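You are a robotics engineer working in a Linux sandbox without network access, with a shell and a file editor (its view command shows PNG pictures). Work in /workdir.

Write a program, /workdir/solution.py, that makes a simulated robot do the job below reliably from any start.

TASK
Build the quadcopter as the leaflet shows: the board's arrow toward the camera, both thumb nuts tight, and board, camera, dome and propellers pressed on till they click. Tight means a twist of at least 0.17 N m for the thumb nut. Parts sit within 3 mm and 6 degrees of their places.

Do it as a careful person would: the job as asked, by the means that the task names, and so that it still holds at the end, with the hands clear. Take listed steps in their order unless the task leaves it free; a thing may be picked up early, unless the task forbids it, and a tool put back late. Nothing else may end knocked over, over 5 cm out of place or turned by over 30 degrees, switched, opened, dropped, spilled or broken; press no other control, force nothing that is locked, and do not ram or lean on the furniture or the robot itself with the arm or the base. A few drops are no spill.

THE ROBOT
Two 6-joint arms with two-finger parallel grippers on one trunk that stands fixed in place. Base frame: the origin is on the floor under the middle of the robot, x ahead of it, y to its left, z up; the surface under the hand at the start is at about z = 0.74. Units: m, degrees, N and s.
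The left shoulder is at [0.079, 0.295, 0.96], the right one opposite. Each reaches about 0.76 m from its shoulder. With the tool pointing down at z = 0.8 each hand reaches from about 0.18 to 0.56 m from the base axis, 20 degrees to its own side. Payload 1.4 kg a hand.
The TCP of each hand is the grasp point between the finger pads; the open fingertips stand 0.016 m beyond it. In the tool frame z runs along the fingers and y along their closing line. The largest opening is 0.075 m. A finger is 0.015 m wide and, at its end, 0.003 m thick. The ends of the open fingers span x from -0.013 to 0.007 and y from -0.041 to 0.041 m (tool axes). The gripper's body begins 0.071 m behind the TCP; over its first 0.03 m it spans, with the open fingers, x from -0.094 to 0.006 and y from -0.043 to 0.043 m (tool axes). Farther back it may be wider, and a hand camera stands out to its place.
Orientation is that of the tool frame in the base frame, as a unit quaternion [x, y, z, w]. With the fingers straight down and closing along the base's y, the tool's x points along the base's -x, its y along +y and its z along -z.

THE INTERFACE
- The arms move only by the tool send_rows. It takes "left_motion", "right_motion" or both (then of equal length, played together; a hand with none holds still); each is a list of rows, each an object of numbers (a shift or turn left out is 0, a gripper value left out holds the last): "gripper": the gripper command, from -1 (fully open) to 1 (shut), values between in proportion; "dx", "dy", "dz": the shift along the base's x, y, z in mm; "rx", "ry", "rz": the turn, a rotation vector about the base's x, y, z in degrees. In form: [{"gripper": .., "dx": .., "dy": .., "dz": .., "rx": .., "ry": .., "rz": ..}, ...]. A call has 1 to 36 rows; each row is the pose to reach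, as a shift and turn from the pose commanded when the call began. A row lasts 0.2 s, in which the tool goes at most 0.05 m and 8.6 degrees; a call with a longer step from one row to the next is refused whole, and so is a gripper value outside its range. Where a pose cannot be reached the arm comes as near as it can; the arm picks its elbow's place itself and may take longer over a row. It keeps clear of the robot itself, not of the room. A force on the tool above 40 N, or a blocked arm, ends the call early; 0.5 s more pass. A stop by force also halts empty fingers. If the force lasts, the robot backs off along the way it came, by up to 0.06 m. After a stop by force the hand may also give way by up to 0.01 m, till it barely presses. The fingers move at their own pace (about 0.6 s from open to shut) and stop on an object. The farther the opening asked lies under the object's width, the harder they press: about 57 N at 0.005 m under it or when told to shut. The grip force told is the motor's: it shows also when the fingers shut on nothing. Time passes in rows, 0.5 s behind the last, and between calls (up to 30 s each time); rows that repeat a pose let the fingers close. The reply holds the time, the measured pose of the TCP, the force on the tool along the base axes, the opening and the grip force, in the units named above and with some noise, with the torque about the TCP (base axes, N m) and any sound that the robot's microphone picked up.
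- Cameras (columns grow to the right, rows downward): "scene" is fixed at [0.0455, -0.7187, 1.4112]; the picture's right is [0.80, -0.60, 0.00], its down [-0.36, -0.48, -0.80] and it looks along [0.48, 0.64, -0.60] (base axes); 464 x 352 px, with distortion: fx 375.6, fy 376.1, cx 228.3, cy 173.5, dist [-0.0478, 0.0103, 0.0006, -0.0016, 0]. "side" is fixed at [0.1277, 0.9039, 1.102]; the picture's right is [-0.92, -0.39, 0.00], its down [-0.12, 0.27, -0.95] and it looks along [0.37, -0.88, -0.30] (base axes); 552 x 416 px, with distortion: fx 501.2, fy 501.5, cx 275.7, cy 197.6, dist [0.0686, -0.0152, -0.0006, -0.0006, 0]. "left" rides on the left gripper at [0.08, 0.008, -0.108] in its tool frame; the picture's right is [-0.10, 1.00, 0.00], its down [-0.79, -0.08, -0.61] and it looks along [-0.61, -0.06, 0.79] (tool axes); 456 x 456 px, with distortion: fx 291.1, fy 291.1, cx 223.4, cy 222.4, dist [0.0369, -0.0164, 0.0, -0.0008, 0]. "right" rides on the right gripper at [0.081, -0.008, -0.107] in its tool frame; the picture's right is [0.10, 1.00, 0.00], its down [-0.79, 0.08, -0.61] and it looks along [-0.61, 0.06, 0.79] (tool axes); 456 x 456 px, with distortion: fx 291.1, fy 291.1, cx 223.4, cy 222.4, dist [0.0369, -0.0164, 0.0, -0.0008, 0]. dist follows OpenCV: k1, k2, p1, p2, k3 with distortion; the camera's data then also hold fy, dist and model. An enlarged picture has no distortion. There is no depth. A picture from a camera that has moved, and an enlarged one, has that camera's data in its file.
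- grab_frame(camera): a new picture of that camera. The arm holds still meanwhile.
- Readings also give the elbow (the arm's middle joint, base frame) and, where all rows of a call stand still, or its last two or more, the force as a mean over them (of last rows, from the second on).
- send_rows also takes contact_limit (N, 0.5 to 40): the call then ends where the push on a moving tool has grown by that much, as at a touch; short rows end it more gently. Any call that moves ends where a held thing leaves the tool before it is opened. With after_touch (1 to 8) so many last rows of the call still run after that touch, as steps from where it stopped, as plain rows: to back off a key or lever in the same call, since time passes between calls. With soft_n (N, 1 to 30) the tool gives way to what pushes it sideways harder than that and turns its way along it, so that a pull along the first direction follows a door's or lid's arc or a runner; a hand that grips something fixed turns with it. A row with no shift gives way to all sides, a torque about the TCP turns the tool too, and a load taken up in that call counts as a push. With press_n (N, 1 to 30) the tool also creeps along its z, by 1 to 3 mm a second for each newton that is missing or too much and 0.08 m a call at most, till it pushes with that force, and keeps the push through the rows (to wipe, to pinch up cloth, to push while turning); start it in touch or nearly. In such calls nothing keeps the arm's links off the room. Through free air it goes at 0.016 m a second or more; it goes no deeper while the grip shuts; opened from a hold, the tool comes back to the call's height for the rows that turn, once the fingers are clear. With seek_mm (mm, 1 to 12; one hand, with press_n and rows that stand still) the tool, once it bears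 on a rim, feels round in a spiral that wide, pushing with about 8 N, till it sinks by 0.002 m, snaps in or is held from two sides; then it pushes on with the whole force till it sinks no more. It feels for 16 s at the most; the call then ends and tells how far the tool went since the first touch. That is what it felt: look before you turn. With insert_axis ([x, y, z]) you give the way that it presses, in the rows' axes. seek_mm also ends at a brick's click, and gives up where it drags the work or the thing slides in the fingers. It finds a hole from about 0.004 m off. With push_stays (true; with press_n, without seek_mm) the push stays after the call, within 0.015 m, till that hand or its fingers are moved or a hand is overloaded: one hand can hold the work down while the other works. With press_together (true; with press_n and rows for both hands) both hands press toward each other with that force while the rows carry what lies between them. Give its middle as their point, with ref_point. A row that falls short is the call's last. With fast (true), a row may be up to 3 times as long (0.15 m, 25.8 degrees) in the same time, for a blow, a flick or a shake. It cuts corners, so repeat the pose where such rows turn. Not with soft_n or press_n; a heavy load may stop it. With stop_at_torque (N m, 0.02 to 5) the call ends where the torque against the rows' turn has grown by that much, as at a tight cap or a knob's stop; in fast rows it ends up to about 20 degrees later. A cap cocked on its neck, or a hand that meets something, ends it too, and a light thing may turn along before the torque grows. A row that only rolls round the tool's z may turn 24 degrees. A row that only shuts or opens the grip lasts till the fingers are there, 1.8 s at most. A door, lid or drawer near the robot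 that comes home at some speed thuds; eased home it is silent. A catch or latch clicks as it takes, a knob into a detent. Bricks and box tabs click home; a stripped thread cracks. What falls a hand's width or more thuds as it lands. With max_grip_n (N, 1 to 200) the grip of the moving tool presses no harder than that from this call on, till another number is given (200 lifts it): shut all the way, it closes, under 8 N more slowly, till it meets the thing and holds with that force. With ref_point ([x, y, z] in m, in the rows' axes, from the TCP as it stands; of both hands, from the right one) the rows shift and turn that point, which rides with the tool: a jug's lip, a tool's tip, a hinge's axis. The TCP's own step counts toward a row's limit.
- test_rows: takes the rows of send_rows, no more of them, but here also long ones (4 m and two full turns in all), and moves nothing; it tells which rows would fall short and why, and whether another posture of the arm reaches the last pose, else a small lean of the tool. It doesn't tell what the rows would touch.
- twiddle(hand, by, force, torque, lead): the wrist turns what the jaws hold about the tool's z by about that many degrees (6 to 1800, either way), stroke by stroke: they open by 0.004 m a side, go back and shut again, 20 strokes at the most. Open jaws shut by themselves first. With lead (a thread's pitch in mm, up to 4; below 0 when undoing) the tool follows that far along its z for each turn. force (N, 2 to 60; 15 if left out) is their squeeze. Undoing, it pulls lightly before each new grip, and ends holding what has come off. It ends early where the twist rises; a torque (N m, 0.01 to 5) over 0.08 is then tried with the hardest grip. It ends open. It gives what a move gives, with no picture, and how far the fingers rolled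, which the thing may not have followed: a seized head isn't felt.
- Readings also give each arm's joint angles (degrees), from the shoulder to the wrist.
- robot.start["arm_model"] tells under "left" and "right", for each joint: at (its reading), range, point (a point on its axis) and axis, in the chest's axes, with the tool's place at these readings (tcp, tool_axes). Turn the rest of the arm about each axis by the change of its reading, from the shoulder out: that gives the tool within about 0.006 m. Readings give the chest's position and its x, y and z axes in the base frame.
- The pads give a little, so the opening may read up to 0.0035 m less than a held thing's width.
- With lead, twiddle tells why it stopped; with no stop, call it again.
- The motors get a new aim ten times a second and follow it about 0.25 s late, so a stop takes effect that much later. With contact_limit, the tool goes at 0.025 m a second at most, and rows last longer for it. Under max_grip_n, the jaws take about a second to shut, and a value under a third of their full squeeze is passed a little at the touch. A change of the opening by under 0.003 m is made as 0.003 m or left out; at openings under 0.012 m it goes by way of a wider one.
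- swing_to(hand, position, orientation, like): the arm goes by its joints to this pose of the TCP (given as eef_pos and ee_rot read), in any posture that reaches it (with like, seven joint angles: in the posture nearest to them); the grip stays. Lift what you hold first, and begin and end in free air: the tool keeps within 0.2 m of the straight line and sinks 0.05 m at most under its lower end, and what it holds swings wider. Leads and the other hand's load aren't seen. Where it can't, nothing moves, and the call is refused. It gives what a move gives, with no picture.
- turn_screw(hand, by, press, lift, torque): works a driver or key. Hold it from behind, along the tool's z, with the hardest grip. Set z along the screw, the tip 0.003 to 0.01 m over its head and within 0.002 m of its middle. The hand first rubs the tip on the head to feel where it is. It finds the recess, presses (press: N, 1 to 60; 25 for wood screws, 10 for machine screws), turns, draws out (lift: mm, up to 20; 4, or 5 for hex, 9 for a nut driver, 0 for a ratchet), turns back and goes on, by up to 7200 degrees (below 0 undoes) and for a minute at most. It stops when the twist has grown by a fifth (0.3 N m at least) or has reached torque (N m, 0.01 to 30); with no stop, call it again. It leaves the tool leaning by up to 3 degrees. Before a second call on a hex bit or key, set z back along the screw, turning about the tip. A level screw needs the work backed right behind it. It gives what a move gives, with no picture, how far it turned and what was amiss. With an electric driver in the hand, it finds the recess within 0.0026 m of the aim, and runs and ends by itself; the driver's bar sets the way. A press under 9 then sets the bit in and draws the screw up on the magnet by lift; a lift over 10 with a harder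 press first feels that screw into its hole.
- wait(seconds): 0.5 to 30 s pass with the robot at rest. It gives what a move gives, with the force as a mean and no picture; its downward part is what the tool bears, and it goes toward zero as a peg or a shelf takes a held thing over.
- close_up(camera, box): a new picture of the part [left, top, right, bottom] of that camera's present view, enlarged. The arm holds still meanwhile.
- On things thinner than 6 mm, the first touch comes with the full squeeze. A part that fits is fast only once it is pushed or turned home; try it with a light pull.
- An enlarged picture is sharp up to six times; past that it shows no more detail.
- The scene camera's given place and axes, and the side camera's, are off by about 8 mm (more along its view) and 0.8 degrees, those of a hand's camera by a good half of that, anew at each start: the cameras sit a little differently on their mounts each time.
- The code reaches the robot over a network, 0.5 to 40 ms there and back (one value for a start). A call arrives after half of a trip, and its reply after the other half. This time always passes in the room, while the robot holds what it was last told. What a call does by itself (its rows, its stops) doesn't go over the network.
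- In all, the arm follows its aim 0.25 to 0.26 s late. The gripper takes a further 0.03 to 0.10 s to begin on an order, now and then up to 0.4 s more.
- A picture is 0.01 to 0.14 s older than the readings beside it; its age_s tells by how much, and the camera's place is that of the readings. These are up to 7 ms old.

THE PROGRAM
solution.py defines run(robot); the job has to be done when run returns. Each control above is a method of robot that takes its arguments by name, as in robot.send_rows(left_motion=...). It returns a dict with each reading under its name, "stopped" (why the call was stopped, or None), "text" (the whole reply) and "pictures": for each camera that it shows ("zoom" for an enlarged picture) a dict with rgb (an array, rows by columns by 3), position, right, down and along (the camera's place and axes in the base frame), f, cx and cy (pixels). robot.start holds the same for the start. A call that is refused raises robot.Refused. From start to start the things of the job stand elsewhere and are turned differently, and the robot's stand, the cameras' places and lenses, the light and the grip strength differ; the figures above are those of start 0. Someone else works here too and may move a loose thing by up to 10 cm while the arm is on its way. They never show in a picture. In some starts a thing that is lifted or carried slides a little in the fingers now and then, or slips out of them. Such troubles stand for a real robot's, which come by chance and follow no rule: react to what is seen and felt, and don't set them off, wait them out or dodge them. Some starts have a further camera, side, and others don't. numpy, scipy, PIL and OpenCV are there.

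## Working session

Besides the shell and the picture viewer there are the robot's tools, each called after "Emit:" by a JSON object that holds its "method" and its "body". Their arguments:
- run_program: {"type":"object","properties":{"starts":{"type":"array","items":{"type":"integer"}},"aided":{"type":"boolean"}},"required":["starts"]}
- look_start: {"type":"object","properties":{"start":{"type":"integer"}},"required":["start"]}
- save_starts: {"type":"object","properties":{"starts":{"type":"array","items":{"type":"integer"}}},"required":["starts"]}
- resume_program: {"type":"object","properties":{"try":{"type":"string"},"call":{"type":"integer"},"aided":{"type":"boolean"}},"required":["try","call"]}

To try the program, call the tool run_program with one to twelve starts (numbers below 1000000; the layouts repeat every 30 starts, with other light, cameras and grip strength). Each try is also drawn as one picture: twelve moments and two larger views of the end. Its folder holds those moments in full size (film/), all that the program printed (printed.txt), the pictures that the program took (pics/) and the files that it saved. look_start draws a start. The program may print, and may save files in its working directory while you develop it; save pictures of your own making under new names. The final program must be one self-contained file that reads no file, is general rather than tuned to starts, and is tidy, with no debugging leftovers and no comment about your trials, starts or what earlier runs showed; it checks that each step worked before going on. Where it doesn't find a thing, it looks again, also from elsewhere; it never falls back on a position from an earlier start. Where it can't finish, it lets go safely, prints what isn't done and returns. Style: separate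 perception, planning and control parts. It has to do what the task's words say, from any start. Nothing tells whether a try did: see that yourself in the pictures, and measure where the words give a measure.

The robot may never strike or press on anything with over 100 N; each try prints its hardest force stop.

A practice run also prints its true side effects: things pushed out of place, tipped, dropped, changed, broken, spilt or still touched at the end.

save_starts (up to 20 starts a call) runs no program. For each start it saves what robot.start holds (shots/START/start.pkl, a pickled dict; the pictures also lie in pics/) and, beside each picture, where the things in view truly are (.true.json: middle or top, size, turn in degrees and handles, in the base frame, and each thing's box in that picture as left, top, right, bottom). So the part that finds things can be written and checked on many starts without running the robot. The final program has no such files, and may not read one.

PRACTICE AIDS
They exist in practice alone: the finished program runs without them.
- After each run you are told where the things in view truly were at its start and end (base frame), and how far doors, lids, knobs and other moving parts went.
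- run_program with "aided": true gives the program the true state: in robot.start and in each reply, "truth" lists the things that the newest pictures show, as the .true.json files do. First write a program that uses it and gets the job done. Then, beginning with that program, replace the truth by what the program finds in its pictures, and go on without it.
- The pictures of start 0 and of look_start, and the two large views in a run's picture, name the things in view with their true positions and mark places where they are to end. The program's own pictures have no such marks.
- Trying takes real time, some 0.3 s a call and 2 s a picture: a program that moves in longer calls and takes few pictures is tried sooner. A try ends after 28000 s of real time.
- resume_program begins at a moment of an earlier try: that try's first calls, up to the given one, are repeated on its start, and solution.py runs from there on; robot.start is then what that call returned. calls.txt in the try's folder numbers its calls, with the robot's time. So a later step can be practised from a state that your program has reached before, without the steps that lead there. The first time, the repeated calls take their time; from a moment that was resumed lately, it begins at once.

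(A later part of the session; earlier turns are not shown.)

```bash
cd /workdir; cat src/a_geom.py src/c_parts.py src/e_kin.py
```

```text
"""Builds the kit quadcopter as its leaflet shows.

Perception: every part has a solid model whose edges are fitted to the hand cameras' pictures.
Planning:   chooses where to build, which hand and grip to use, and where to set things aside.
Control:    closes the loop on the readings and on the fitted poses, and checks every step.
"""
import contextlib
import copy
import functools
import itertools
import math
import time

import cv2
import numpy as np
from scipy.spatial.transform import Rotation

# ======================================================================================
# Geometry
# ======================================================================================

MM = 1e-3
DEG = math.pi / 180


def pose(rotation=None, position=(0, 0, 0)):
    T = np.eye(4)
    if rotation is not None:
        T[:3, :3] = rotation
    T[:3, 3] = position
    return T


def inv(T):
    return pose(T[:3, :3].T, -T[:3, :3].T @ T[:3, 3])


def apply(T, points):
    return np.asarray(points, float) @ T[:3, :3].T + T[:3, 3]


def turn(vector):
    return cv2.Rodrigues(np.asarray(vector, float))[0]


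def turn_of(R):
    return Rotation.from_matrix(R).as_rotvec()


def rx(degrees):
    return turn([degrees * DEG, 0, 0])


def ry(degrees):
    return turn([0, degrees * DEG, 0])


def rz(degrees):
    return turn([0, 0, degrees * DEG])


def place(x=0.0, y=0.0, z=0.0, yaw=0.0):
    return pose(rz(yaw), (x, y, z))


def yaw_of(T):
    return math.degrees(math.atan2(T[1, 0] - T[0, 1], T[0, 0] + T[1, 1]))


def tilt_of(T):
    return math.degrees(math.acos(np.clip(T[2, 2], -1, 1)))


def wrap(degrees, period=360.0):
    return (degrees + period / 2) % period - period / 2


def twist(step):
    """The pose that a shift and a rotation vector make."""
    return pose(turn(step[3:]), step[:3])


def twist_of(T):
    return np.r_[T[:3, 3], turn_of(T[:3, :3])]


def skew(v):
    return np.array([[0, -v[2], v[1]], [v[2], 0, -v[0]], [-v[1], v[0], 0]])


def adjoint(T):
    """Carries a small twist from the frame T into the frame that T is given in."""
    R = T[:3, :3]
    return np.block([[R, skew(T[:3, 3]) @ R], [np.zeros((3, 3)), R]])


def spread(shift_mm, turn_deg):
    """Covariance of a twist from its standard deviations (one for all axes, or three)."""
    return np.diag(np.r_[np.ones(3) * shift_mm * MM, np.ones(3) * turn_deg * DEG] ** 2)


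def unit(v):
    v = np.asarray(v, float)
    return v / (np.linalg.norm(v, axis=-1, keepdims=True) + 1e-12)


def length(v):
    return float(np.linalg.norm(v))


# ======================================================================================
# Perception: the kit and the gripper (mm; each part stands on z = 0)
# ======================================================================================

DECK, BEAM, PLATE, MOTOR, MAST = 10.0, 23.5, 27.5, 43.0, 60.0
STUD, REACH, MAST_AT, SOCKET_AT = 52.0, 118.0, 58.0, -57.4
ARM_COLOURS = {45: 'white', 135: 'white', 225: 'red', 315: 'red'}
PROP_COLOURS = {45: 'blue', 135: 'orange', 225: 'blue', 315: 'orange'}


def bevelled(a, b, z0, z1, cut, colour, edges):
    rings = ((cut, z0), (0, z0 + cut), (0, z1 - cut), (cut, z1))
    return Solid([[(x, y, z) for x, y in cut_rectangle(a - d, b - d, 0.02 if d else cut)] for d, z in rings],
                 colour, edges)


def pin(x, y, radius, z0, z1, colour):
    return lathe(x, y, [(radius, z0), (radius, z1 - 1.5), (radius - 1, z1)], colour, 12, 'outline')


def tab(x0, x1, y0, y1):
    rings = ((0, DECK), (0, DECK + 3.2), (0.7, DECK + 3.9))
    return Solid([[(x, y, z) for x, y in rectangle(x0 + d, x1 - d, y0 + d, y1 - d)] for d, z in rings],
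                 'black', 'outline')


def hub_solids(colour):
    solids = [prism(cut_rectangle(68, 68, 39.8), 5, DECK, colour), prism(circle(0, 0, 55, 8), 0, 5, 'black', 'none'),
              tab(-7.5, 7.5, -47.1, -45), patch([(-7.1, -27), (0, -40.2), (7.1, -27)], DECK, 'yellow'),
              lathe(0, MAST_AT, [(5.9, DECK), (5.9, MAST - 0.8), (5.1, MAST)], 'black', 16, 'outline'),
              pin(0, MAST_AT, 3, MAST, 67, 'steel')]
    for yaw, mark in ARM_COLOURS.items():
        seat = [patch(rectangle(33, 66, -8, 8), DECK, mark), pin(39, 0, 2.45, DECK, 21, 'steel'),
                pin(59, 0, 2.45, DECK, 21, 'steel')]
        solids += [solid.turned(yaw) for solid in seat] + [tab(19, 21.2, -7.5, 7.5).turned(yaw - 45)]
    for side in (-1, 1):
        solids += [lathe(side * STUD, 0, [(5.35, DECK), (5.35, BEAM)], 'brass', 6, 'all'),
                   pin(side * STUD, 0, 2.9, BEAM, 41.8, 'steel'),
                   patch(rectangle(side * 15 - 2.5, side * 15 + 2.5, -15, 15), DECK, 'yellow'),
                   tab(side * 13.25 - 1, side * 13.25 + 1, -65.8, -47.2)]
    return solids


def arm_solids(colour):
    return [lathe(0, 0, [(20.35, 0), (20.35, BEAM)], colour, 24), box(-86, -15, -8, 8, DECK, BEAM, colour),
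            box(-45.7, -15, -7.7, 7.7, 0, DECK, colour), pin(-28, 0, 1.95, BEAM, 31.8, colour),
            box(-51, -36, -2.8, 2.8, BEAM, 24.4, 'black', 'outline'), patch(rectangle(-51, -36, -0.8, 0.8), 24.4, 'yellow'),
            lathe(0, 0, [(13.9, BEAM), (13.9, 36.8)], 'black', 24),
            lathe(0, 0, [(13.95, 36.8), (13.95, 40.3), (12.1, MOTOR)], 'steel', 24), pin(0, 0, 2.5, MOTOR, 51, 'steel'),
            *[patch(circle(x, 0, 3, 16), BEAM, 'hole') for x in (-79, -59)],
            *[patch(circle(x, y, 2.26, 6), MOTOR, 'orange') for x, y in circle(0, 0, 8.8, 6)]]


def guard_solids(colour):
    solids = (bow(0, 14.95, 19.6, 0, 360, 0, 11.9, colour, 20) + bow(-28, 2.6, 6.6, 0, 360, 0, 4.8, colour, 12)
              + bow(0, 56.1, 59.1, -70, 70, 21, 28, colour, 14) + [box(-23, -19, -3, 3, 0, 4.8, colour, 'outline')])
    for yaw in (-62, 0, 62):
        solids += [box(18.6, 58.9, -1.9, 1.9, 0, 3.4, colour).turned(yaw),
                   box(56.4, 58.9, -1.9, 1.9, 3.4, 21, colour).turned(yaw)]
    return solids


def plate_solids(colour):
    half = [box(42, 62, -11.9, 11.9, 0, 3.9, colour), patch(circle(STUD, 0, 3.7, 16), 3.9, 'steel'),
            box(19.4, 22.1, -40.8, 40.8, 4, 16.3, colour), box(-19.4, 19.4, 38.4, 40.8, 4, 16.3, colour)]
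    return [prism(cut_rectangle(42, 44, 14), 0, 4, colour)] + half + [solid.turned(180) for solid in half]


def battery_solids(colour):
    return [bevelled(18.35, 37, 0, 30, 2.2, colour, 'outline'), patch(rectangle(-15.6, 15.6, -7.1, 7.1), 30, 'white')]


def board_solids(colour):
    rail = Solid([[(x, y, z) for x, y in rectangle(12.4, 17.9 - d, d - 17.9, 17.9 - d)]
                  for d, z in ((2, 0), (0, 3), (0, 8))], 'black')
    return [box(-18, 18, -18, 18, 8, 10.6, colour), box(-4.6, 4.6, -4.6, 4.6, 10.6, 12, 'black'),
            prism([(-7, -7), (0, -17), (7, -7)], 10.6, 12.3, 'yellow'),
            rail, rail.turned(180)]


def camera_solids(colour):
    lens = lathe(0, 0, [(7.05, 9), (7.05, 19.4), (6.4, 20)], 'black', 16).moved(pose(rx(90), (0, 0, 13 * MM)))
    return [bevelled(11, 9, 0, 24, 2, colour, 'all'), lens]


def nut_solids(colour):
    return [lathe(0, 0, [(7.45, 0), (7.45, 9)], colour), lathe(0, 0, [(12.3, 9), (12.3, 21)], colour, 24),
            patch(circle(0, 0, 4.5, 16), 21, 'black')]


def dome_solids(colour):
    return [lathe(0, 0, [(17.05, 0), (17.05, 12), (12.05, 16)], colour, 24)]


def prop_solids(colour):
    rings = [[(8.8 * math.sin(u) * math.cos(v), 1.1 * math.sin(u) * math.sin(v), 25.8 - 23.8 * math.cos(u))
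              for v in np.arange(8) * math.pi / 4] for u in np.linspace(0.12, math.pi - 0.12, 9)]
    pitch = -18.8 if colour == 'blue' else 18.8
    blade = Solid(rings, colour, 'outline').moved(pose(rx(pitch) @ ry(90) @ rz(90), (0, 0, 4.9 * MM)))
    return [lathe(0, 0, [(7.5, 0), (7.5, 14), (4.5, 16)], colour), blade, blade.turned(180)]


def gripper_solids(opening):
    """The fingers at an opening (m) and the body behind them, in the tool frame."""
    half, solids = opening / MM / 2, []
    # Height, front edge, back edge, inner face and outer face of a finger.
    levels = [(-54, 8.9, -86, 3.8, 22.5), (-44.5, 6.9, -60.9, 3.25, 21.3), (-26.7, 7.1, -42.8, 1.95, 13.45),
              (-8.9, 6.5, -24.5, 0.25, 7), (15, 6.8, -5.4, -0.05, 2.85), (16, 5.1, -3.3, 0.65, 1.6)]
    for side in (1, -1):
        rings = [[(x, y, z) for x, y in rectangle(back, front, *sorted((side * (half + inner), side * (half + outer))))]
                 for z, front, back, inner, outer in levels]
        solids += [Solid(rings[k:k + 2], 'gripper', 'outline') for k in range(len(rings) - 1)]
        solids.append(box(-94, 7, *sorted((side * (half + 3), side * (half + 23))), -62, -54, 'gripper', 'none'))
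    return solids + [box(-40, 7, half - 35, half + 22, -64, -56, 'gripper', 'none'),
                     box(-94, 7, -43, 43, -101, -63, 'gripper', 'none')]


@functools.lru_cache(maxsize=8)
def gripper_model(opening):
    return Model(gripper_solids(opening))
# ======================================================================================
# Perception: where the arms truly are
# ======================================================================================

HANDS = ('left', 'right')
TABLE = 0.74
DOWN = np.diag([-1.0, 1.0, -1.0])


def aimed(position, heading, tilt=0.0):
    """A tool pose with the camera behind the fingers as seen along heading, and the fingers tilted that way."""
    return pose(rz(heading) @ ry(-tilt) @ DOWN, position)


def raised(T, height):
    return pose(None, (0, 0, height)) @ T


class Linkage:
    """One arm as yaw, shoulder, elbow, wrist pitch, wrist lean and roll, all in degrees."""

    def __init__(self, model, chest):
        points, tcp = np.array(model['point']) + chest, np.array(model['tcp']) + chest
        axes, at = np.array(model['tool_axes']), model['at']
        self.foot = np.r_[points[0, :2], points[1, 2]]
        self.inset = length(points[1, :2] - points[0, :2])
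        self.upper, self.fore = length(points[3] - points[1]), length(points[4] - points[3])
        self.crook = at[1] + at[3] - math.degrees(math.acos((points[4, 2] - points[3, 2]) / self.fore))
        self.neck = length(np.cross(points[5] - points[4], model['axis'][5]))
        wrist = points[5] + np.dot(points[4] - points[5], model['axis'][5]) * np.array(model['axis'][5])
        self.wrist = axes @ (wrist - tcp) * (1, 0, 1)

    def frames(self, q):
        """The pose of the TCP, and a point and the axis of each joint."""
        R = rz(q[0])
        p = self.foot + R[:, 0] * self.inset
        joints = [(self.foot, R[:, 2])]
        for angle, link in ((q[1], self.upper), (q[1] + q[2] - self.crook, self.fore), (q[1] + q[2] + q[3], self.neck)):
            joints.append((p, R[:, 1]))
            p = p + (R @ ry(angle))[:, 2] * link
        R = R @ ry(q[1] + q[2] + q[3])
        joints.append((p, R[:, 0]))
        R = R @ rx(q[4])
        joints.append((p, R[:, 2]))
        R = R @ rz(q[5])
        return pose(R, p - R @ self.wrist), np.array(joints)

    def solve(self, T):
        """Joint angles for a pose of the TCP, or for an array of poses; out of reach the elbow is straight."""
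        R = T[..., :3, :3]
        wrist = T[..., :3, 3] + R @ self.wrist - self.foot
        yaw = np.arctan2(wrist[..., 1], wrist[..., 0])
        c, s = np.cos(yaw)[..., None], np.sin(yaw)[..., None]
        ahead, across = c * R[..., 0, :] + s * R[..., 1, :], c * R[..., 1, :] - s * R[..., 0, :]
        pitch = np.arctan2(ahead[..., 2], R[..., 2, 2]) % (2 * math.pi)
        out = np.hypot(wrist[..., 0], wrist[..., 1]) - self.inset - self.neck * np.sin(pitch)
        up = wrist[..., 2] - self.neck * np.cos(pitch)
        cosine = np.clip((out ** 2 + up ** 2 - self.upper ** 2 - self.fore ** 2) / (2 * self.upper * self.fore), -1, 1)
        bend = np.arccos(cosine)
        shoulder = np.arctan2(out, up) - np.arctan2(self.fore * np.sin(bend), self.upper + self.fore * cosine)
        elbow = bend + self.crook * DEG
        lean, roll = -np.arcsin(np.clip(across[..., 2], -1, 1)), np.arctan2(across[..., 0], across[..., 1])
        return np.degrees(np.stack([yaw, shoulder, elbow, pitch - shoulder - elbow, lean, roll], axis=-1))

    def loads(self, q):
        """Gravity's torque on each joint (N m)."""
        T, joints = self.frames(q)
        masses = [(joints[2, 0], 1.0, 1), (joints[3, 0], 0.8, 2), (joints[4, 0], 0.4, 3),
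                  (apply(T, (-0.03, 0, -0.1)), 0.9, 5)]
        torques = np.zeros(6)
        for centre, mass, last in masses:
            levers, axes = centre - joints[:last + 1, 0], joints[:last + 1, 1]
            torques[:last + 1] += 9.81 * mass * (levers[:, 0] * axes[:, 1] - levers[:, 1] * axes[:, 0])
        return torques


class Gauge:
    """Maps between an arm's readings and its true pose, given an estimate of its errors.

    The errors are: its foot's pose, the zeros of five joints, the sag of four, the tool's pose, and the passing play.
    """

    FOOT, ZEROS, SAG, TOOL, PLAY = slice(0, 6), slice(6, 11), slice(11, 15), slice(15, 21), slice(21, 27)
    USUAL = np.r_[np.zeros(11), np.array([0.03, 0.05, 0.37, 1.05]) * DEG, np.zeros(12)]
    DOUBT = np.r_[np.array([12, 12, 7]) * MM, np.array([1, 1, 1, 1, 1, 3, 3, 3, 0.05, 0.07, 0.15, 0.3]) * DEG,
                  np.full(3, 1.5 * MM), np.full(3, 0.5 * DEG), np.full(3, 0.5 * MM), np.full(3, 0.1 * DEG)]

    def __init__(self, linkage):
        self.linkage, self.error = linkage, self.USUAL.copy()

    def _ends(self):
        foot = pose(None, self.linkage.foot)
        return foot @ twist(self.error[self.FOOT]) @ inv(foot), twist(self.error[self.TOOL] + self.error[self.PLAY])

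    def _sag(self, loads):
        return np.r_[0, self.error[self.SAG] * loads[1:5], 0] / DEG

    def _zeros(self):
        return np.r_[0, self.error[self.ZEROS]] / DEG

    def truly(self, q):
        """The true pose at the read joint angles, and its twist (tool frame) for each error."""
        loads, (foot, tool) = self.linkage.loads(q), self._ends()
        T, joints = self.linkage.frames(q + self._zeros() + self._sag(loads))
        turns = np.c_[np.cross(joints[:, 1], T[:3, 3] - joints[:, 0]) @ T[:3, :3], joints[:, 1] @ T[:3, :3]].T
        slopes = np.hstack([adjoint(inv(T) @ pose(None, self.linkage.foot)), turns[:, 1:], turns[:, 1:5] * loads[1:5],
                            np.eye(6), np.eye(6)])
        return foot @ T @ tool, slopes

    def _solve(self, T):
        foot, tool = self._ends()
        return self.linkage.solve(inv(foot) @ T @ inv(tool))

    def joints(self, T):
        """The joint angles to be read when the tool truly is at T."""
        q = self._solve(T) - self._zeros()
        return q - self._sag(self.linkage.loads(q))

    def margin(self, T):
        """Degrees left to the nearest joint limit at each pose, with a nearly straight elbow counted as one."""
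        true = self._solve(T)
        q = true - self._zeros()
        return np.min([np.minimum(true[..., 2], q[..., 2]) - self.linkage.crook - 10, 168 - q[..., 2], q[..., 1] + 35,
                       86 - np.abs(q[..., 3]), 75 - np.abs(q[..., 4]), 115 - np.abs(q[..., 5])], axis=0)
```

```bash
cd /workdir; cat src/f_belief.py src/g_scene.py
```

```text
# ======================================================================================
# Perception: what is believed about the parts and the arms
# ======================================================================================

SOLIDS = {'hub': hub_solids, 'camera': camera_solids, 'board': board_solids, 'arm': arm_solids, 'plate': plate_solids,
          'nut': nut_solids, 'guard': guard_solids, 'prop': prop_solids, 'battery': battery_solids, 'dome': dome_solids}
KIT = [('hub', 'grey', 1), ('plate', 'black', 1), ('battery', 'teal', 1), ('arm', 'red', 2), ('arm', 'white', 2),
       ('guard', 'yellow', 4), ('prop', 'blue', 2), ('prop', 'orange', 2), ('board', 'green', 1), ('camera', 'red', 1),
       ('nut', 'purple', 2), ('dome', 'white', 1)]
# The turn after which a part looks the same again; 0 for round ones.
PERIODS = {'plate': 180, 'battery': 180, 'prop': 180, 'nut': 0, 'dome': 0}


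class Part:
    """A piece of the kit. It is 'unseen', 'loose' on the table, 'held' by a hand, or 'mounted' on another part."""

    def __init__(self, kind, colour):
        self.kind, self.colour, self.period = kind, colour, PERIODS.get(kind, 360)
        self.model = Model(SOLIDS[kind](colour))
        self.state, self.parent, self.local, self.sought = 'unseen', None, None, False

    def __str__(self):
        return f'{self.colour} {self.kind}'

    @property
    def T(self):
        return self.local if self.parent is None else self.parent.T @ self.local

    @property
    def middle(self):
        return apply(self.T, (self.model.corners.min(axis=0) + self.model.corners.max(axis=0)) / 2)

    @property
    def root(self):
        return self.parent.root if isinstance(self.parent, Part) else self

    def rides_on(self, other):
        return self.parent is other or (isinstance(self.parent, Part) and self.parent.rides_on(other))


class Belief:
    """A Kalman filter over both arms' errors and over each part's shift and turn on what carries it."""

    def __init__(self, hands, parts):
        sizes = [len(Gauge.DOUBT)] * len(hands) + [3] * len(parts)
        ends = np.cumsum(sizes)
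        self.span = {thing: np.arange(end - size, end) for thing, size, end in zip([*hands, *parts], sizes, ends)}
        self.P = np.diag(np.r_[np.tile(Gauge.DOUBT, len(hands)), np.zeros(3 * len(parts))] ** 2)
        self.last = {hand: hand.angles for hand in hands}

    def forget(self, part, shift_mm, turn_deg):
        """Drops what is known of a part's place, but for the given doubt."""
        self.P[self.span[part], :] = self.P[:, self.span[part]] = 0
        self.doubt(part, shift_mm, turn_deg)

    def doubt(self, part, shift_mm, turn_deg):
        span = self.span[part]
        self.P[span, span] += np.array([shift_mm * MM, shift_mm * MM, turn_deg * DEG]) ** 2

    def note_move(self, hand):
        """Lets the passing part of an arm's error fade as its joints move."""
        travel = length(hand.angles - self.last[hand])
        if travel > 0.05:
            kept, play = 0.85 * math.exp(-travel / 20), self.span[hand][Gauge.PLAY]
            hand.gauge.error[Gauge.PLAY] *= kept
            self.P[play, :] *= kept
            self.P[:, play] *= kept
            self.P[play, play] += (1 - kept ** 2) * Gauge.DOUBT[Gauge.PLAY] ** 2
            self.P[self.span[hand], self.span[hand]] += (0.01 * Gauge.DOUBT) ** 2 * min(1.0, travel / 30)
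            self.last[hand] = hand.angles

    def _slopes(self, hand, part):
        """A part's pose in a hand's camera, and its twist there for each entry of the state."""
        tool, arm = hand.gauge.truly(hand.angles)
        T, slopes, link = part.T, np.zeros((6, len(self.P))), part
        slopes[:, self.span[hand]] = -adjoint(inv(T) @ tool) @ arm
        while link is not None:
            slopes[:, self.span[link]] = adjoint(inv(T) @ link.T @ pose(link.local[:3, :3].T))[:, [0, 1, 5]]
            link = link.parent
        return inv(tool @ hand.mount) @ T, slopes

    def expect(self, hand, part):
        """Where a hand's camera should see a part, and the covariance of that."""
        T, slopes = self._slopes(hand, part)
        return T, slopes @ self.P @ slopes.T + spread(0.3, 0.3)

    def _weigh(self, hand, part, fit):
        T, slopes = self._slopes(hand, part)
        covariance = np.linalg.inv(fit.information + np.linalg.inv(spread(100, 60)))
        miss = twist_of(inv(T) @ fit.T) + covariance @ fit.pull
        noise = 4 * covariance + spread(0.25, (0.4, 0.4, 0.3 if part.period else 180))
        return miss, slopes, slopes @ self.P @ slopes.T + noise

    def surprise(self, hand, part, fit):
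        """The squared Mahalanobis distance of a fit from what was expected."""
        miss, _, total = self._weigh(hand, part, fit)
        return float(miss @ np.linalg.solve(total, miss))

    def update(self, hand, part, fit):
        miss, slopes, total = self._weigh(hand, part, fit)
        total = total * max(1.0, miss @ np.linalg.solve(total, miss) / 12)
        gain = np.linalg.solve(total, slopes @ self.P).T
        step, shrink = gain @ miss, gain @ slopes @ self.P
        self.P -= (shrink + shrink.T) / 2
        for thing, span in self.span.items():
            if not isinstance(thing, Part):
                thing.gauge.error += step[span]
            elif thing.state in ('loose', 'mounted'):
                dx, dy, yaw = step[span]
                thing.local = pose(turn([0, 0, yaw]) @ thing.local[:3, :3], thing.local[:3, 3] + (dx, dy, 0))
# ======================================================================================
# Perception: finding and following the parts
# ======================================================================================

HUES = ('red', 'orange', 'yellow', 'green', 'teal', 'blue', 'purple')
# What gives a part away: the pixels' class, their middle on the part and their radius (mm), and their least area (cm²).
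TELLTALES = {'grey hub': ('dark', (0, 0, 10), 65, 45), 'black plate': ('dark', (0, 0, 8), 45, 25),
             'teal battery': ('teal', (0, 0, 25), 40, 7), 'red arm': ('red', (-20, 0, 18), 55, 6),
             'white arm': ('dark', (0, 0, 33), 16, 0.4), 'yellow guard': ('yellow', (16, 0, 10), 55, 3),
             'blue prop': ('blue', (0, 0, 7), 50, 2.5), 'orange prop': ('orange', (0, 0, 7), 50, 2.5),
             'green board': ('green', (0, 0, 10), 22, 2.5), 'red camera': ('red', (0, 0, 18), 15, 1.3),
             'purple nut': ('purple', (0, 0, 18), 14, 1), 'white dome': ('faint', (0, 0, 8), 26, 0.8)}
# The map of the table: its cells' size and their middles, with rows along x and columns along y.
CELL = 4 * MM
GRID = np.stack(np.meshgrid(np.arange(0.1, 0.86, CELL), np.arange(-0.76, 0.76, CELL), [TABLE], indexing='ij'),
                axis=-1)[:, :, 0].astype(np.float32)
# The share of a model's edges that must show in a picture, to find a part and to follow one.
FOUND, FOLLOWED = 0.62, 0.5


def white_of(rgb):
    """The table top's colour, from a picture that is mostly of the table."""
    pixels = rgb[:300:3, ::3].reshape(-1, 3).astype(float)
    brightness = pixels.sum(axis=1)
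    return np.median(pixels[brightness > np.percentile(brightness, 75)], axis=0)


def colour_masks(view):
    """Which pixels have each of the kit's hues, which are dark, which look like the table, and its faint edges."""
    features = view.smooth(0.8)
    chroma = np.linalg.norm(features[..., 1:], axis=2) / (features[..., 0] + 0.08)
    hues = unit((np.array([COLOURS[hue] for hue in HUES]) @ TO_FEATURE.T)[:, 1:])
    nearest = np.argmax(features[..., 1:] @ hues.T, axis=2)
    masks = {hue: (nearest == k) & (chroma > 0.55) for k, hue in enumerate(HUES)}
    masks['dark'] = (chroma <= 0.55) & (features[..., 0] < 0.5)
    masks['table'] = (chroma < 0.16) & (features[..., 0] > 0.55)
    steepness = np.hypot(*(cv2.Sobel(view.smooth(1.2)[..., 0], cv2.CV_32F, a, 1 - a) / 8 for a in (0, 1)))
    masks['faint'] = (steepness > 0.014) & (cv2.erode(masks['table'].astype(np.uint8), np.ones((3, 3))) > 0)
    return masks


def disc(radius):
    return cv2.getStructuringElement(cv2.MORPH_ELLIPSE, (2 * radius + 1,) * 2)


def silhouette(view, bodies, grow=0):
    mask = np.zeros(view.size[::-1], np.uint8)
    for model, T in bodies:
        pixels = np.clip(view.pixels(apply(T, model.corners)), -5000, 5000).round().astype(np.int32)
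        for hull in model.hulls(pixels):
            cv2.fillConvexPoly(mask, cv2.convexHull(hull), 1)
    return cv2.dilate(mask, disc(grow)) > 0


def frame_of(view, model, T):
    """The corners of the pixel box round a model."""
    pixels = view.pixels(apply(T, model.corners))
    return pixels.min(axis=0), pixels.max(axis=0)


def colour_match(view, model, T, others):
    """The share of a model's visible surface that has about the colour it should have, and the share in view."""
    low, high = frame_of(view, model, T)
    xs, ys = (np.linspace(a, b, 28) for a, b in zip(low, high))
    pixels = np.stack(np.meshgrid(xs, ys), axis=-1).reshape(-1, 2)
    own = np.isfinite(model.cast(T, view.rays(pixels))[0])
    pixels = pixels[own & view.holds(pixels)]
    _, body, expected, _ = cast_all([(model, T), *others], view.rays(pixels))
    if np.sum(body == 0) < 5:
        return 0.0, 0.0
    column, row = pixels[body == 0].round().astype(int).T
    found, expected = view.smooth(0.8)[row, column], expected[body == 0]
    tints = [f[:, 1:] / (f[:, :1] + 0.15) for f in (found, expected)]
    alike = np.linalg.norm(tints[0] - tints[1], axis=1) < 0.25 + 0.5 * np.linalg.norm(tints[1], axis=1)
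    ratio = (found[:, 0] + 0.1) / (expected[:, 0] + 0.1)
    return float(np.mean(alike & (ratio > 0.5) & (ratio < 1.9))), float(len(found) / own.sum())


def from_above(view, camera, masks, height):
    """Masks of a view laid on the map, as if all that they show were at one height over the table."""
    seen = apply(inv(camera), GRID + (0, 0, height))
    pixels = np.where((np.linalg.norm(seen, axis=2) < 0.62)[..., None], view.pixels(seen), -9).astype(np.float32)
    return cv2.remap(np.dstack(masks).astype(np.float32), pixels, None, cv2.INTER_LINEAR)


class Scene:
    """Keeps track of the kit's parts through the pictures of the hand cameras."""

    def __init__(self, hands):
        self.hands = hands
        self.parts = [Part(kind, colour) for kind, colour, count in KIT for _ in range(count)]
        self.hub, self.belief = self.parts[0], Belief(hands, self.parts)
        self.glimpses, self.hints = [], []

    def those(self, state=None, kind=None, colour=None):
        return [part for part in self.parts if state in (None, part.state) and kind in (None, part.kind)
                and colour in (None, part.colour)]

    def whole(self, part):
        """The model of a part with all that is mounted on it."""
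        return part.model.joined([(p.model, inv(part.T) @ p.T) for p in self.parts if p.rides_on(part)])

    def calibrate(self, hand):
        """Finds the table's colour in a hand's camera, and where that camera truly sits, from the fingers in it."""
        picture = hand.picture()
        hand.white = white_of(picture['rgb'])
        views = [View(picture, hand.white), View(hand.picture([88, 130, 368, 410]), hand.white)]
        fingers, told, carry = gripper_model(hand.opening), inv(hand.told_mount), adjoint(hand.told_mount)
        T = shift_into_place(views[0], fingers, told, [], 36)[0]
        fit = refine(views, fingers, T, carry @ spread(4, 0.3) @ carry.T, (), (12, 12, 6, 3), told)
        log('calibrate', hand.name, fit.score, twist_of(told @ inv(fit.T)) / U, hand.white)
        if fit.score > FOUND:
            hand.mount = inv(fit.T)
        return fit.score > FOUND

    def _around(self, hand, view, without=(), riders=False):
        """The gripper and the parts that may show in a view, as models with their poses in the camera."""
        bodies, to_camera = [(gripper_model(hand.opening), inv(hand.mount))], inv(hand.T @ hand.mount)
        bodies += [(gripper_model(other.opening), to_camera @ other.T) for other in self.hands
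                   if other is not hand and length(other.T[:3, 3] - hand.T[:3, 3]) < 0.3]
        for part in self.parts:
            left_out = any(part is other or (riders and part.rides_on(other)) for other in without)
            if part.state != 'unseen' and not left_out and not (part.rides_on(self.hub) and self.hub.state == 'unseen'):
                T = to_camera @ part.T
                low, high = frame_of(view, part.model, T)
                if T[2, 3] > 0.02 and np.all(high > 0) and np.all(low < view.size):
                    bodies.append((part.model, T))
        return bodies

    def _view(self, hand):
        hand.view = View(hand.picture(), hand.white)
        self.belief.note_move(hand)
        return hand.view

    def _zoom(self, hand, model, T, least=0.1):
        """An enlarged view, at least that many metres wide, of a model that is at T in a hand's camera."""
        low, high = (np.clip(corner, 0, hand.view.size) for corner in frame_of(hand.view, model, T))
        side = int(np.clip(max(*(high - low) + 24, least * hand.view.f / T[2, 3]), 76, hand.view.size.min()))
        left, top = np.clip((low + high - side) / 2, 0, hand.view.size - side).astype(int).tolist()
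        view = View(hand.picture([left, top, left + side, top + side]), hand.white)
        self.belief.note_move(hand)
        return view

    def look(self, hand):
        """Takes a picture, follows the loose parts in it, and searches it for those that are missing."""
        view = self._view(hand)
        eye = (hand.T @ hand.mount)[:3, 3]
        for part in sorted(self.those('loose'), key=lambda p: length(p.T[:3, 3] - eye)):
            self._follow(hand, view, part)
        masks = colour_masks(view)
        for kind, colour, _ in KIT:
            for part in self.those('unseen', kind, colour):
                if not any(self._try(hand, view, part, spot) for spot in self._seeds(hand, view, part, masks)):
                    break
        if self.hub.parent is None and not self.those('mounted'):
            vote = np.where(masks['table'], 1, -1) * ~silhouette(view, self._around(hand, view), 5)
            self.glimpses.append((hand, hand.angles, vote.astype(np.int8)))
        show(self, hand, view, 'look')

    def inspect(self, hand, part):
        """Looks closely at a loose or mounted part; true if it is about where it was thought to be."""
        view = self._zoom(hand, self.whole(part), self.belief.expect(hand, part)[0])
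        found = self._follow(hand, view, part)
        show(self, hand, view, 'inspect')
        return found

    def _follow(self, hand, view, part):
        """Fits a part near its expected place; one that is clearly not there counts as unseen again."""
        model, (T, covariance) = self.whole(part), self.belief.expect(hand, part)
        low, high = frame_of(view, model, T)
        if T[2, 3] < 0.02 or length(T[:3, 3]) > 0.6 or np.any(high < 0) or np.any(low > view.size):
            return False
        others, scale = self._around(hand, view, [part], riders=True), view.f / T[2, 3]
        share = colour_match(view, model, T, others)[1]
        if share < 0.2 and len(Outline(view, model, T, others)) < 100:
            return False
        reach = 3 * math.sqrt(np.linalg.eigvalsh(covariance[:3, :3])[-1]) * scale
        start = shift_into_place(view, model, T, others, reach)[0] if reach > 7 else T
        fit = refine([view], model, start, 2 * covariance, others, (8, 5, 3), T)
        log('follow', hand.name, part, share, reach, fit.score, fit.count, self.belief.surprise(hand, part, fit), twist_of(inv(T) @ fit.T) / U)
        if fit.count < 10:
            return False
        if fit.score < FOUND or self.belief.surprise(hand, part, fit) > 25:
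            yaws = (-14, -7, 0, 7, 14) if part.period else (0,)
            start = max((shift_into_place(view, model, T @ place(yaw=yaw), others, reach + 12 * MM * scale)
                         for yaw in yaws), key=lambda trial: trial[1])[0]
            moved = refine([view], model, start, covariance + spread((10, 10, 0.3), (0.3, 0.3, 10)), others, (10, 6, 3), T)
            log('moved?', moved.score, twist_of(inv(T) @ moved.T) / U)
            if (share > 0.4 or moved.count > 150) and moved.score > max(FOUND, fit.score + (0.05 if fit.score < FOUND else -0.03)):
                self.belief.doubt(part, 10, 10)
                fit = moved
        if fit.score > FOLLOWED and self.belief.surprise(hand, part, fit) < 40:
            self.belief.update(hand, part, fit)
            return True
        if part.state == 'loose' and share > 0.6 and length(T[:3, 3]) < 0.45:
            log('LOST', part)
            part.state = 'unseen'
        return False

    def _seeds(self, hand, view, part, masks):
        """Places on the table where pixels that no known thing explains suggest a part, the likeliest first."""
        name, point, radius, least = TELLTALES[str(part)]
        unexplained = ~silhouette(view, self._around(hand, view), 5 if name == 'faint' else 3)
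        layers = from_above(view, hand.T @ hand.mount, [masks[name] & unexplained, masks['table'] & unexplained,
                                                        unexplained], point[2] * MM)
        sigma = 0.6 * radius * MM / CELL
        area = cv2.GaussianBlur(layers[..., 0], (0, 0), sigma) * 2 * math.pi * (100 * sigma * CELL) ** 2
        round_about = cv2.blur(layers, (int(2 * (radius + 25) * MM / CELL),) * 2)
        peaks = ((area == cv2.dilate(area, np.ones((int(sigma) * 2 + 1,) * 2))) & (area > least)
                 & (round_about[..., 1] > 0.25 * round_about[..., 2]))
        return GRID[peaks][np.argsort(-area[peaks])] + (0, 0, point[2] * MM)

    def _try(self, hand, view, part, spot):
        """Tests whether a missing part stands at a spot, at any yaw, and confirms that in an enlarged picture."""
        others, camera, model = self._around(hand, view), hand.T @ hand.mount, self.whole(part)
        _, point, radius, _ = TELLTALES[str(part)]
        reach = (0.35 * radius + 9) * MM * view.f / apply(inv(camera), spot)[2]
        starts = (inv(camera) @ place(*spot, yaw) @ pose(None, -np.array(point) * MM)
                  for yaw in np.arange(0, part.period or 1, 15))
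        trials = sorted((shift_into_place(view, model, T, others[:1], reach) for T in starts), key=lambda t: -t[1])
        if trials[0][1] < 0.28:
            return False
        last, fits = part.local, []
        for T, _ in trials[:3]:
            part.local = place(*(camera @ T)[:2, 3], TABLE, yaw_of(camera @ T))
            self.belief.forget(part, 15, 10)
            prior, covariance = self.belief.expect(hand, part)
            fits.append((refine([view], model, T, covariance, others, (10, 6, 3), prior), part.local, prior, covariance))
        fit, part.local, prior, covariance = max(fits, key=lambda entry: entry[0].score)
        colour, share = colour_match(view, model, fit.T, others)
        log('try', hand.name, part, (camera @ fit.T)[:3, 3] * 100, yaw_of(camera @ fit.T), trials[0][1], fit.score, fit.count, colour, share)
        if fit.score > 0.66 and fit.count > 15 and colour > 0.4:
            self.hints.append((str(part), fit.score * min(fit.count, 100), part.middle))
        if fit.score > 0.56 and colour > 0.4 and share > (0.8 if part.colour == 'white' else 0.55):
            zoom = self._zoom(hand, model, fit.T)
            fit = refine([zoom], model, fit.T, covariance, others, (12, 8, 5, 3), prior)
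            log('confirm', part, fit.score, fit.count, colour_match(zoom, model, fit.T, others), self.belief.surprise(hand, part, fit))
            show(self, hand, zoom, 'confirm', [(model, fit.T)])
            if fit.score > (0.55 if part.kind == 'dome' else FOUND) and self.belief.surprise(hand, part, fit) < 25:
                part.state, part.sought = 'loose', False
                self.belief.update(hand, part, fit)
                return True
        part.local = last
        return False

    def hint(self, part, visited):
        """The likeliest spot, away from those visited, at which a part like this seemed to show; or None."""
        taken = visited + [other.middle for other in self.those(None, part.kind) if other.state != 'unseen']
        hints = [(weight, spot) for name, weight, spot in self.hints
                 if name == str(part) and all(length((spot - other)[:2]) > 0.035 for other in taken)]
        return max(hints, key=lambda hint: hint[0], default=(0, None))[1]

    def inspect_held(self, hand):
        """Fits the held part in the fingers; true if it is there."""
        part = hand.held
        model, T, taken = self.whole(part), inv(hand.mount) @ part.local, inv(hand.mount) @ hand.taken
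        view = hand.zoom = self._zoom(hand, model, T, 0.12)
        others = self._around(hand, view, [part], riders=True)
        fit = refine([view], model, T, spread((1, 1, 0.3), (1, 1, 3)), others, (12, 8, 5, 3), taken)
        free = refine([view], model, fit.T, spread(4, 6), others, (12, 8, 5, 3))
        if free.score < FOUND:
            start = shift_into_place(view, model, T, others, 10 * MM * view.f / T[2, 3])[0]
            free = max(free, refine([view], model, start, spread(6, 10), others, (24, 16, 10, 5, 3), T),
                       key=lambda f: f.score)
        log('held', part, fit.score, fit.count, twist_of(inv(taken) @ fit.T) / U, 'free', free.score, twist_of(inv(taken) @ free.T) / U)
        if free.score > max(FOLLOWED, fit.score + 0.06):
            fit, hand.taken = free, hand.mount @ free.T
        if fit.score > FOLLOWED:
            part.local = hand.mount @ fit.T
        show(self, hand, view, 'held')
        return fit.score > FOLLOWED

    def inspect_target(self, hand, part):
        """Follows what the held part is to go on, in the same picture or else in one of its own."""
        found = self._follow(hand, hand.zoom, part)
        show(self, hand, hand.zoom, 'held')
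        if not found:
            self.look(hand)
            found = part.root.state != 'unseen' and self.inspect(hand, part.root)
        return found

    def misfit(self, hand, part, seat):
        """How a mounted part lies off its seat, as a twist; None if it can't be made out."""
        T = self.belief.expect(hand, part)[0]
        view = self._zoom(hand, part.model, T, 0.12)
        self._follow(hand, view, self.hub)
        T = self.belief.expect(hand, part)[0]
        fit = refine([view], part.model, T, spread((0.7, 0.7, 3), (3, 3, 5)), self._around(hand, view, [part]), (16, 10, 5, 3))
        off = twist_of(inv(self.belief.expect(hand, part.parent)[0] @ seat) @ fit.T)
        log('misfit', part, fit.score, fit.count, off / U)
        show(self, hand, view, 'seat')
        return off if fit.score > FOLLOWED else None

    def bare_table(self):
        """The cells of the map that mostly showed as table top, or on which a part lies."""
        votes = sum(from_above(hand.view, hand.gauge.truly(angles)[0] @ hand.mount, [vote], 0)
                    for hand, angles, vote in self.glimpses)
        bare = (votes > 0.3).astype(np.uint8)
        for part in self.those('loose'):
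            cells = np.rint((apply(part.T, part.model.corners) - GRID[0, 0])[:, 1::-1] / CELL).astype(np.int32)
            cv2.fillConvexPoly(bare, cv2.convexHull(cells), 1)
        bare = cv2.morphologyEx(cv2.morphologyEx(bare, cv2.MORPH_CLOSE, disc(4)), cv2.MORPH_OPEN, disc(6))
        _, labels, stats, _ = cv2.connectedComponentsWithStats(bare)
        return labels == 1 + np.argmax(stats[1:, cv2.CC_STAT_AREA])
```

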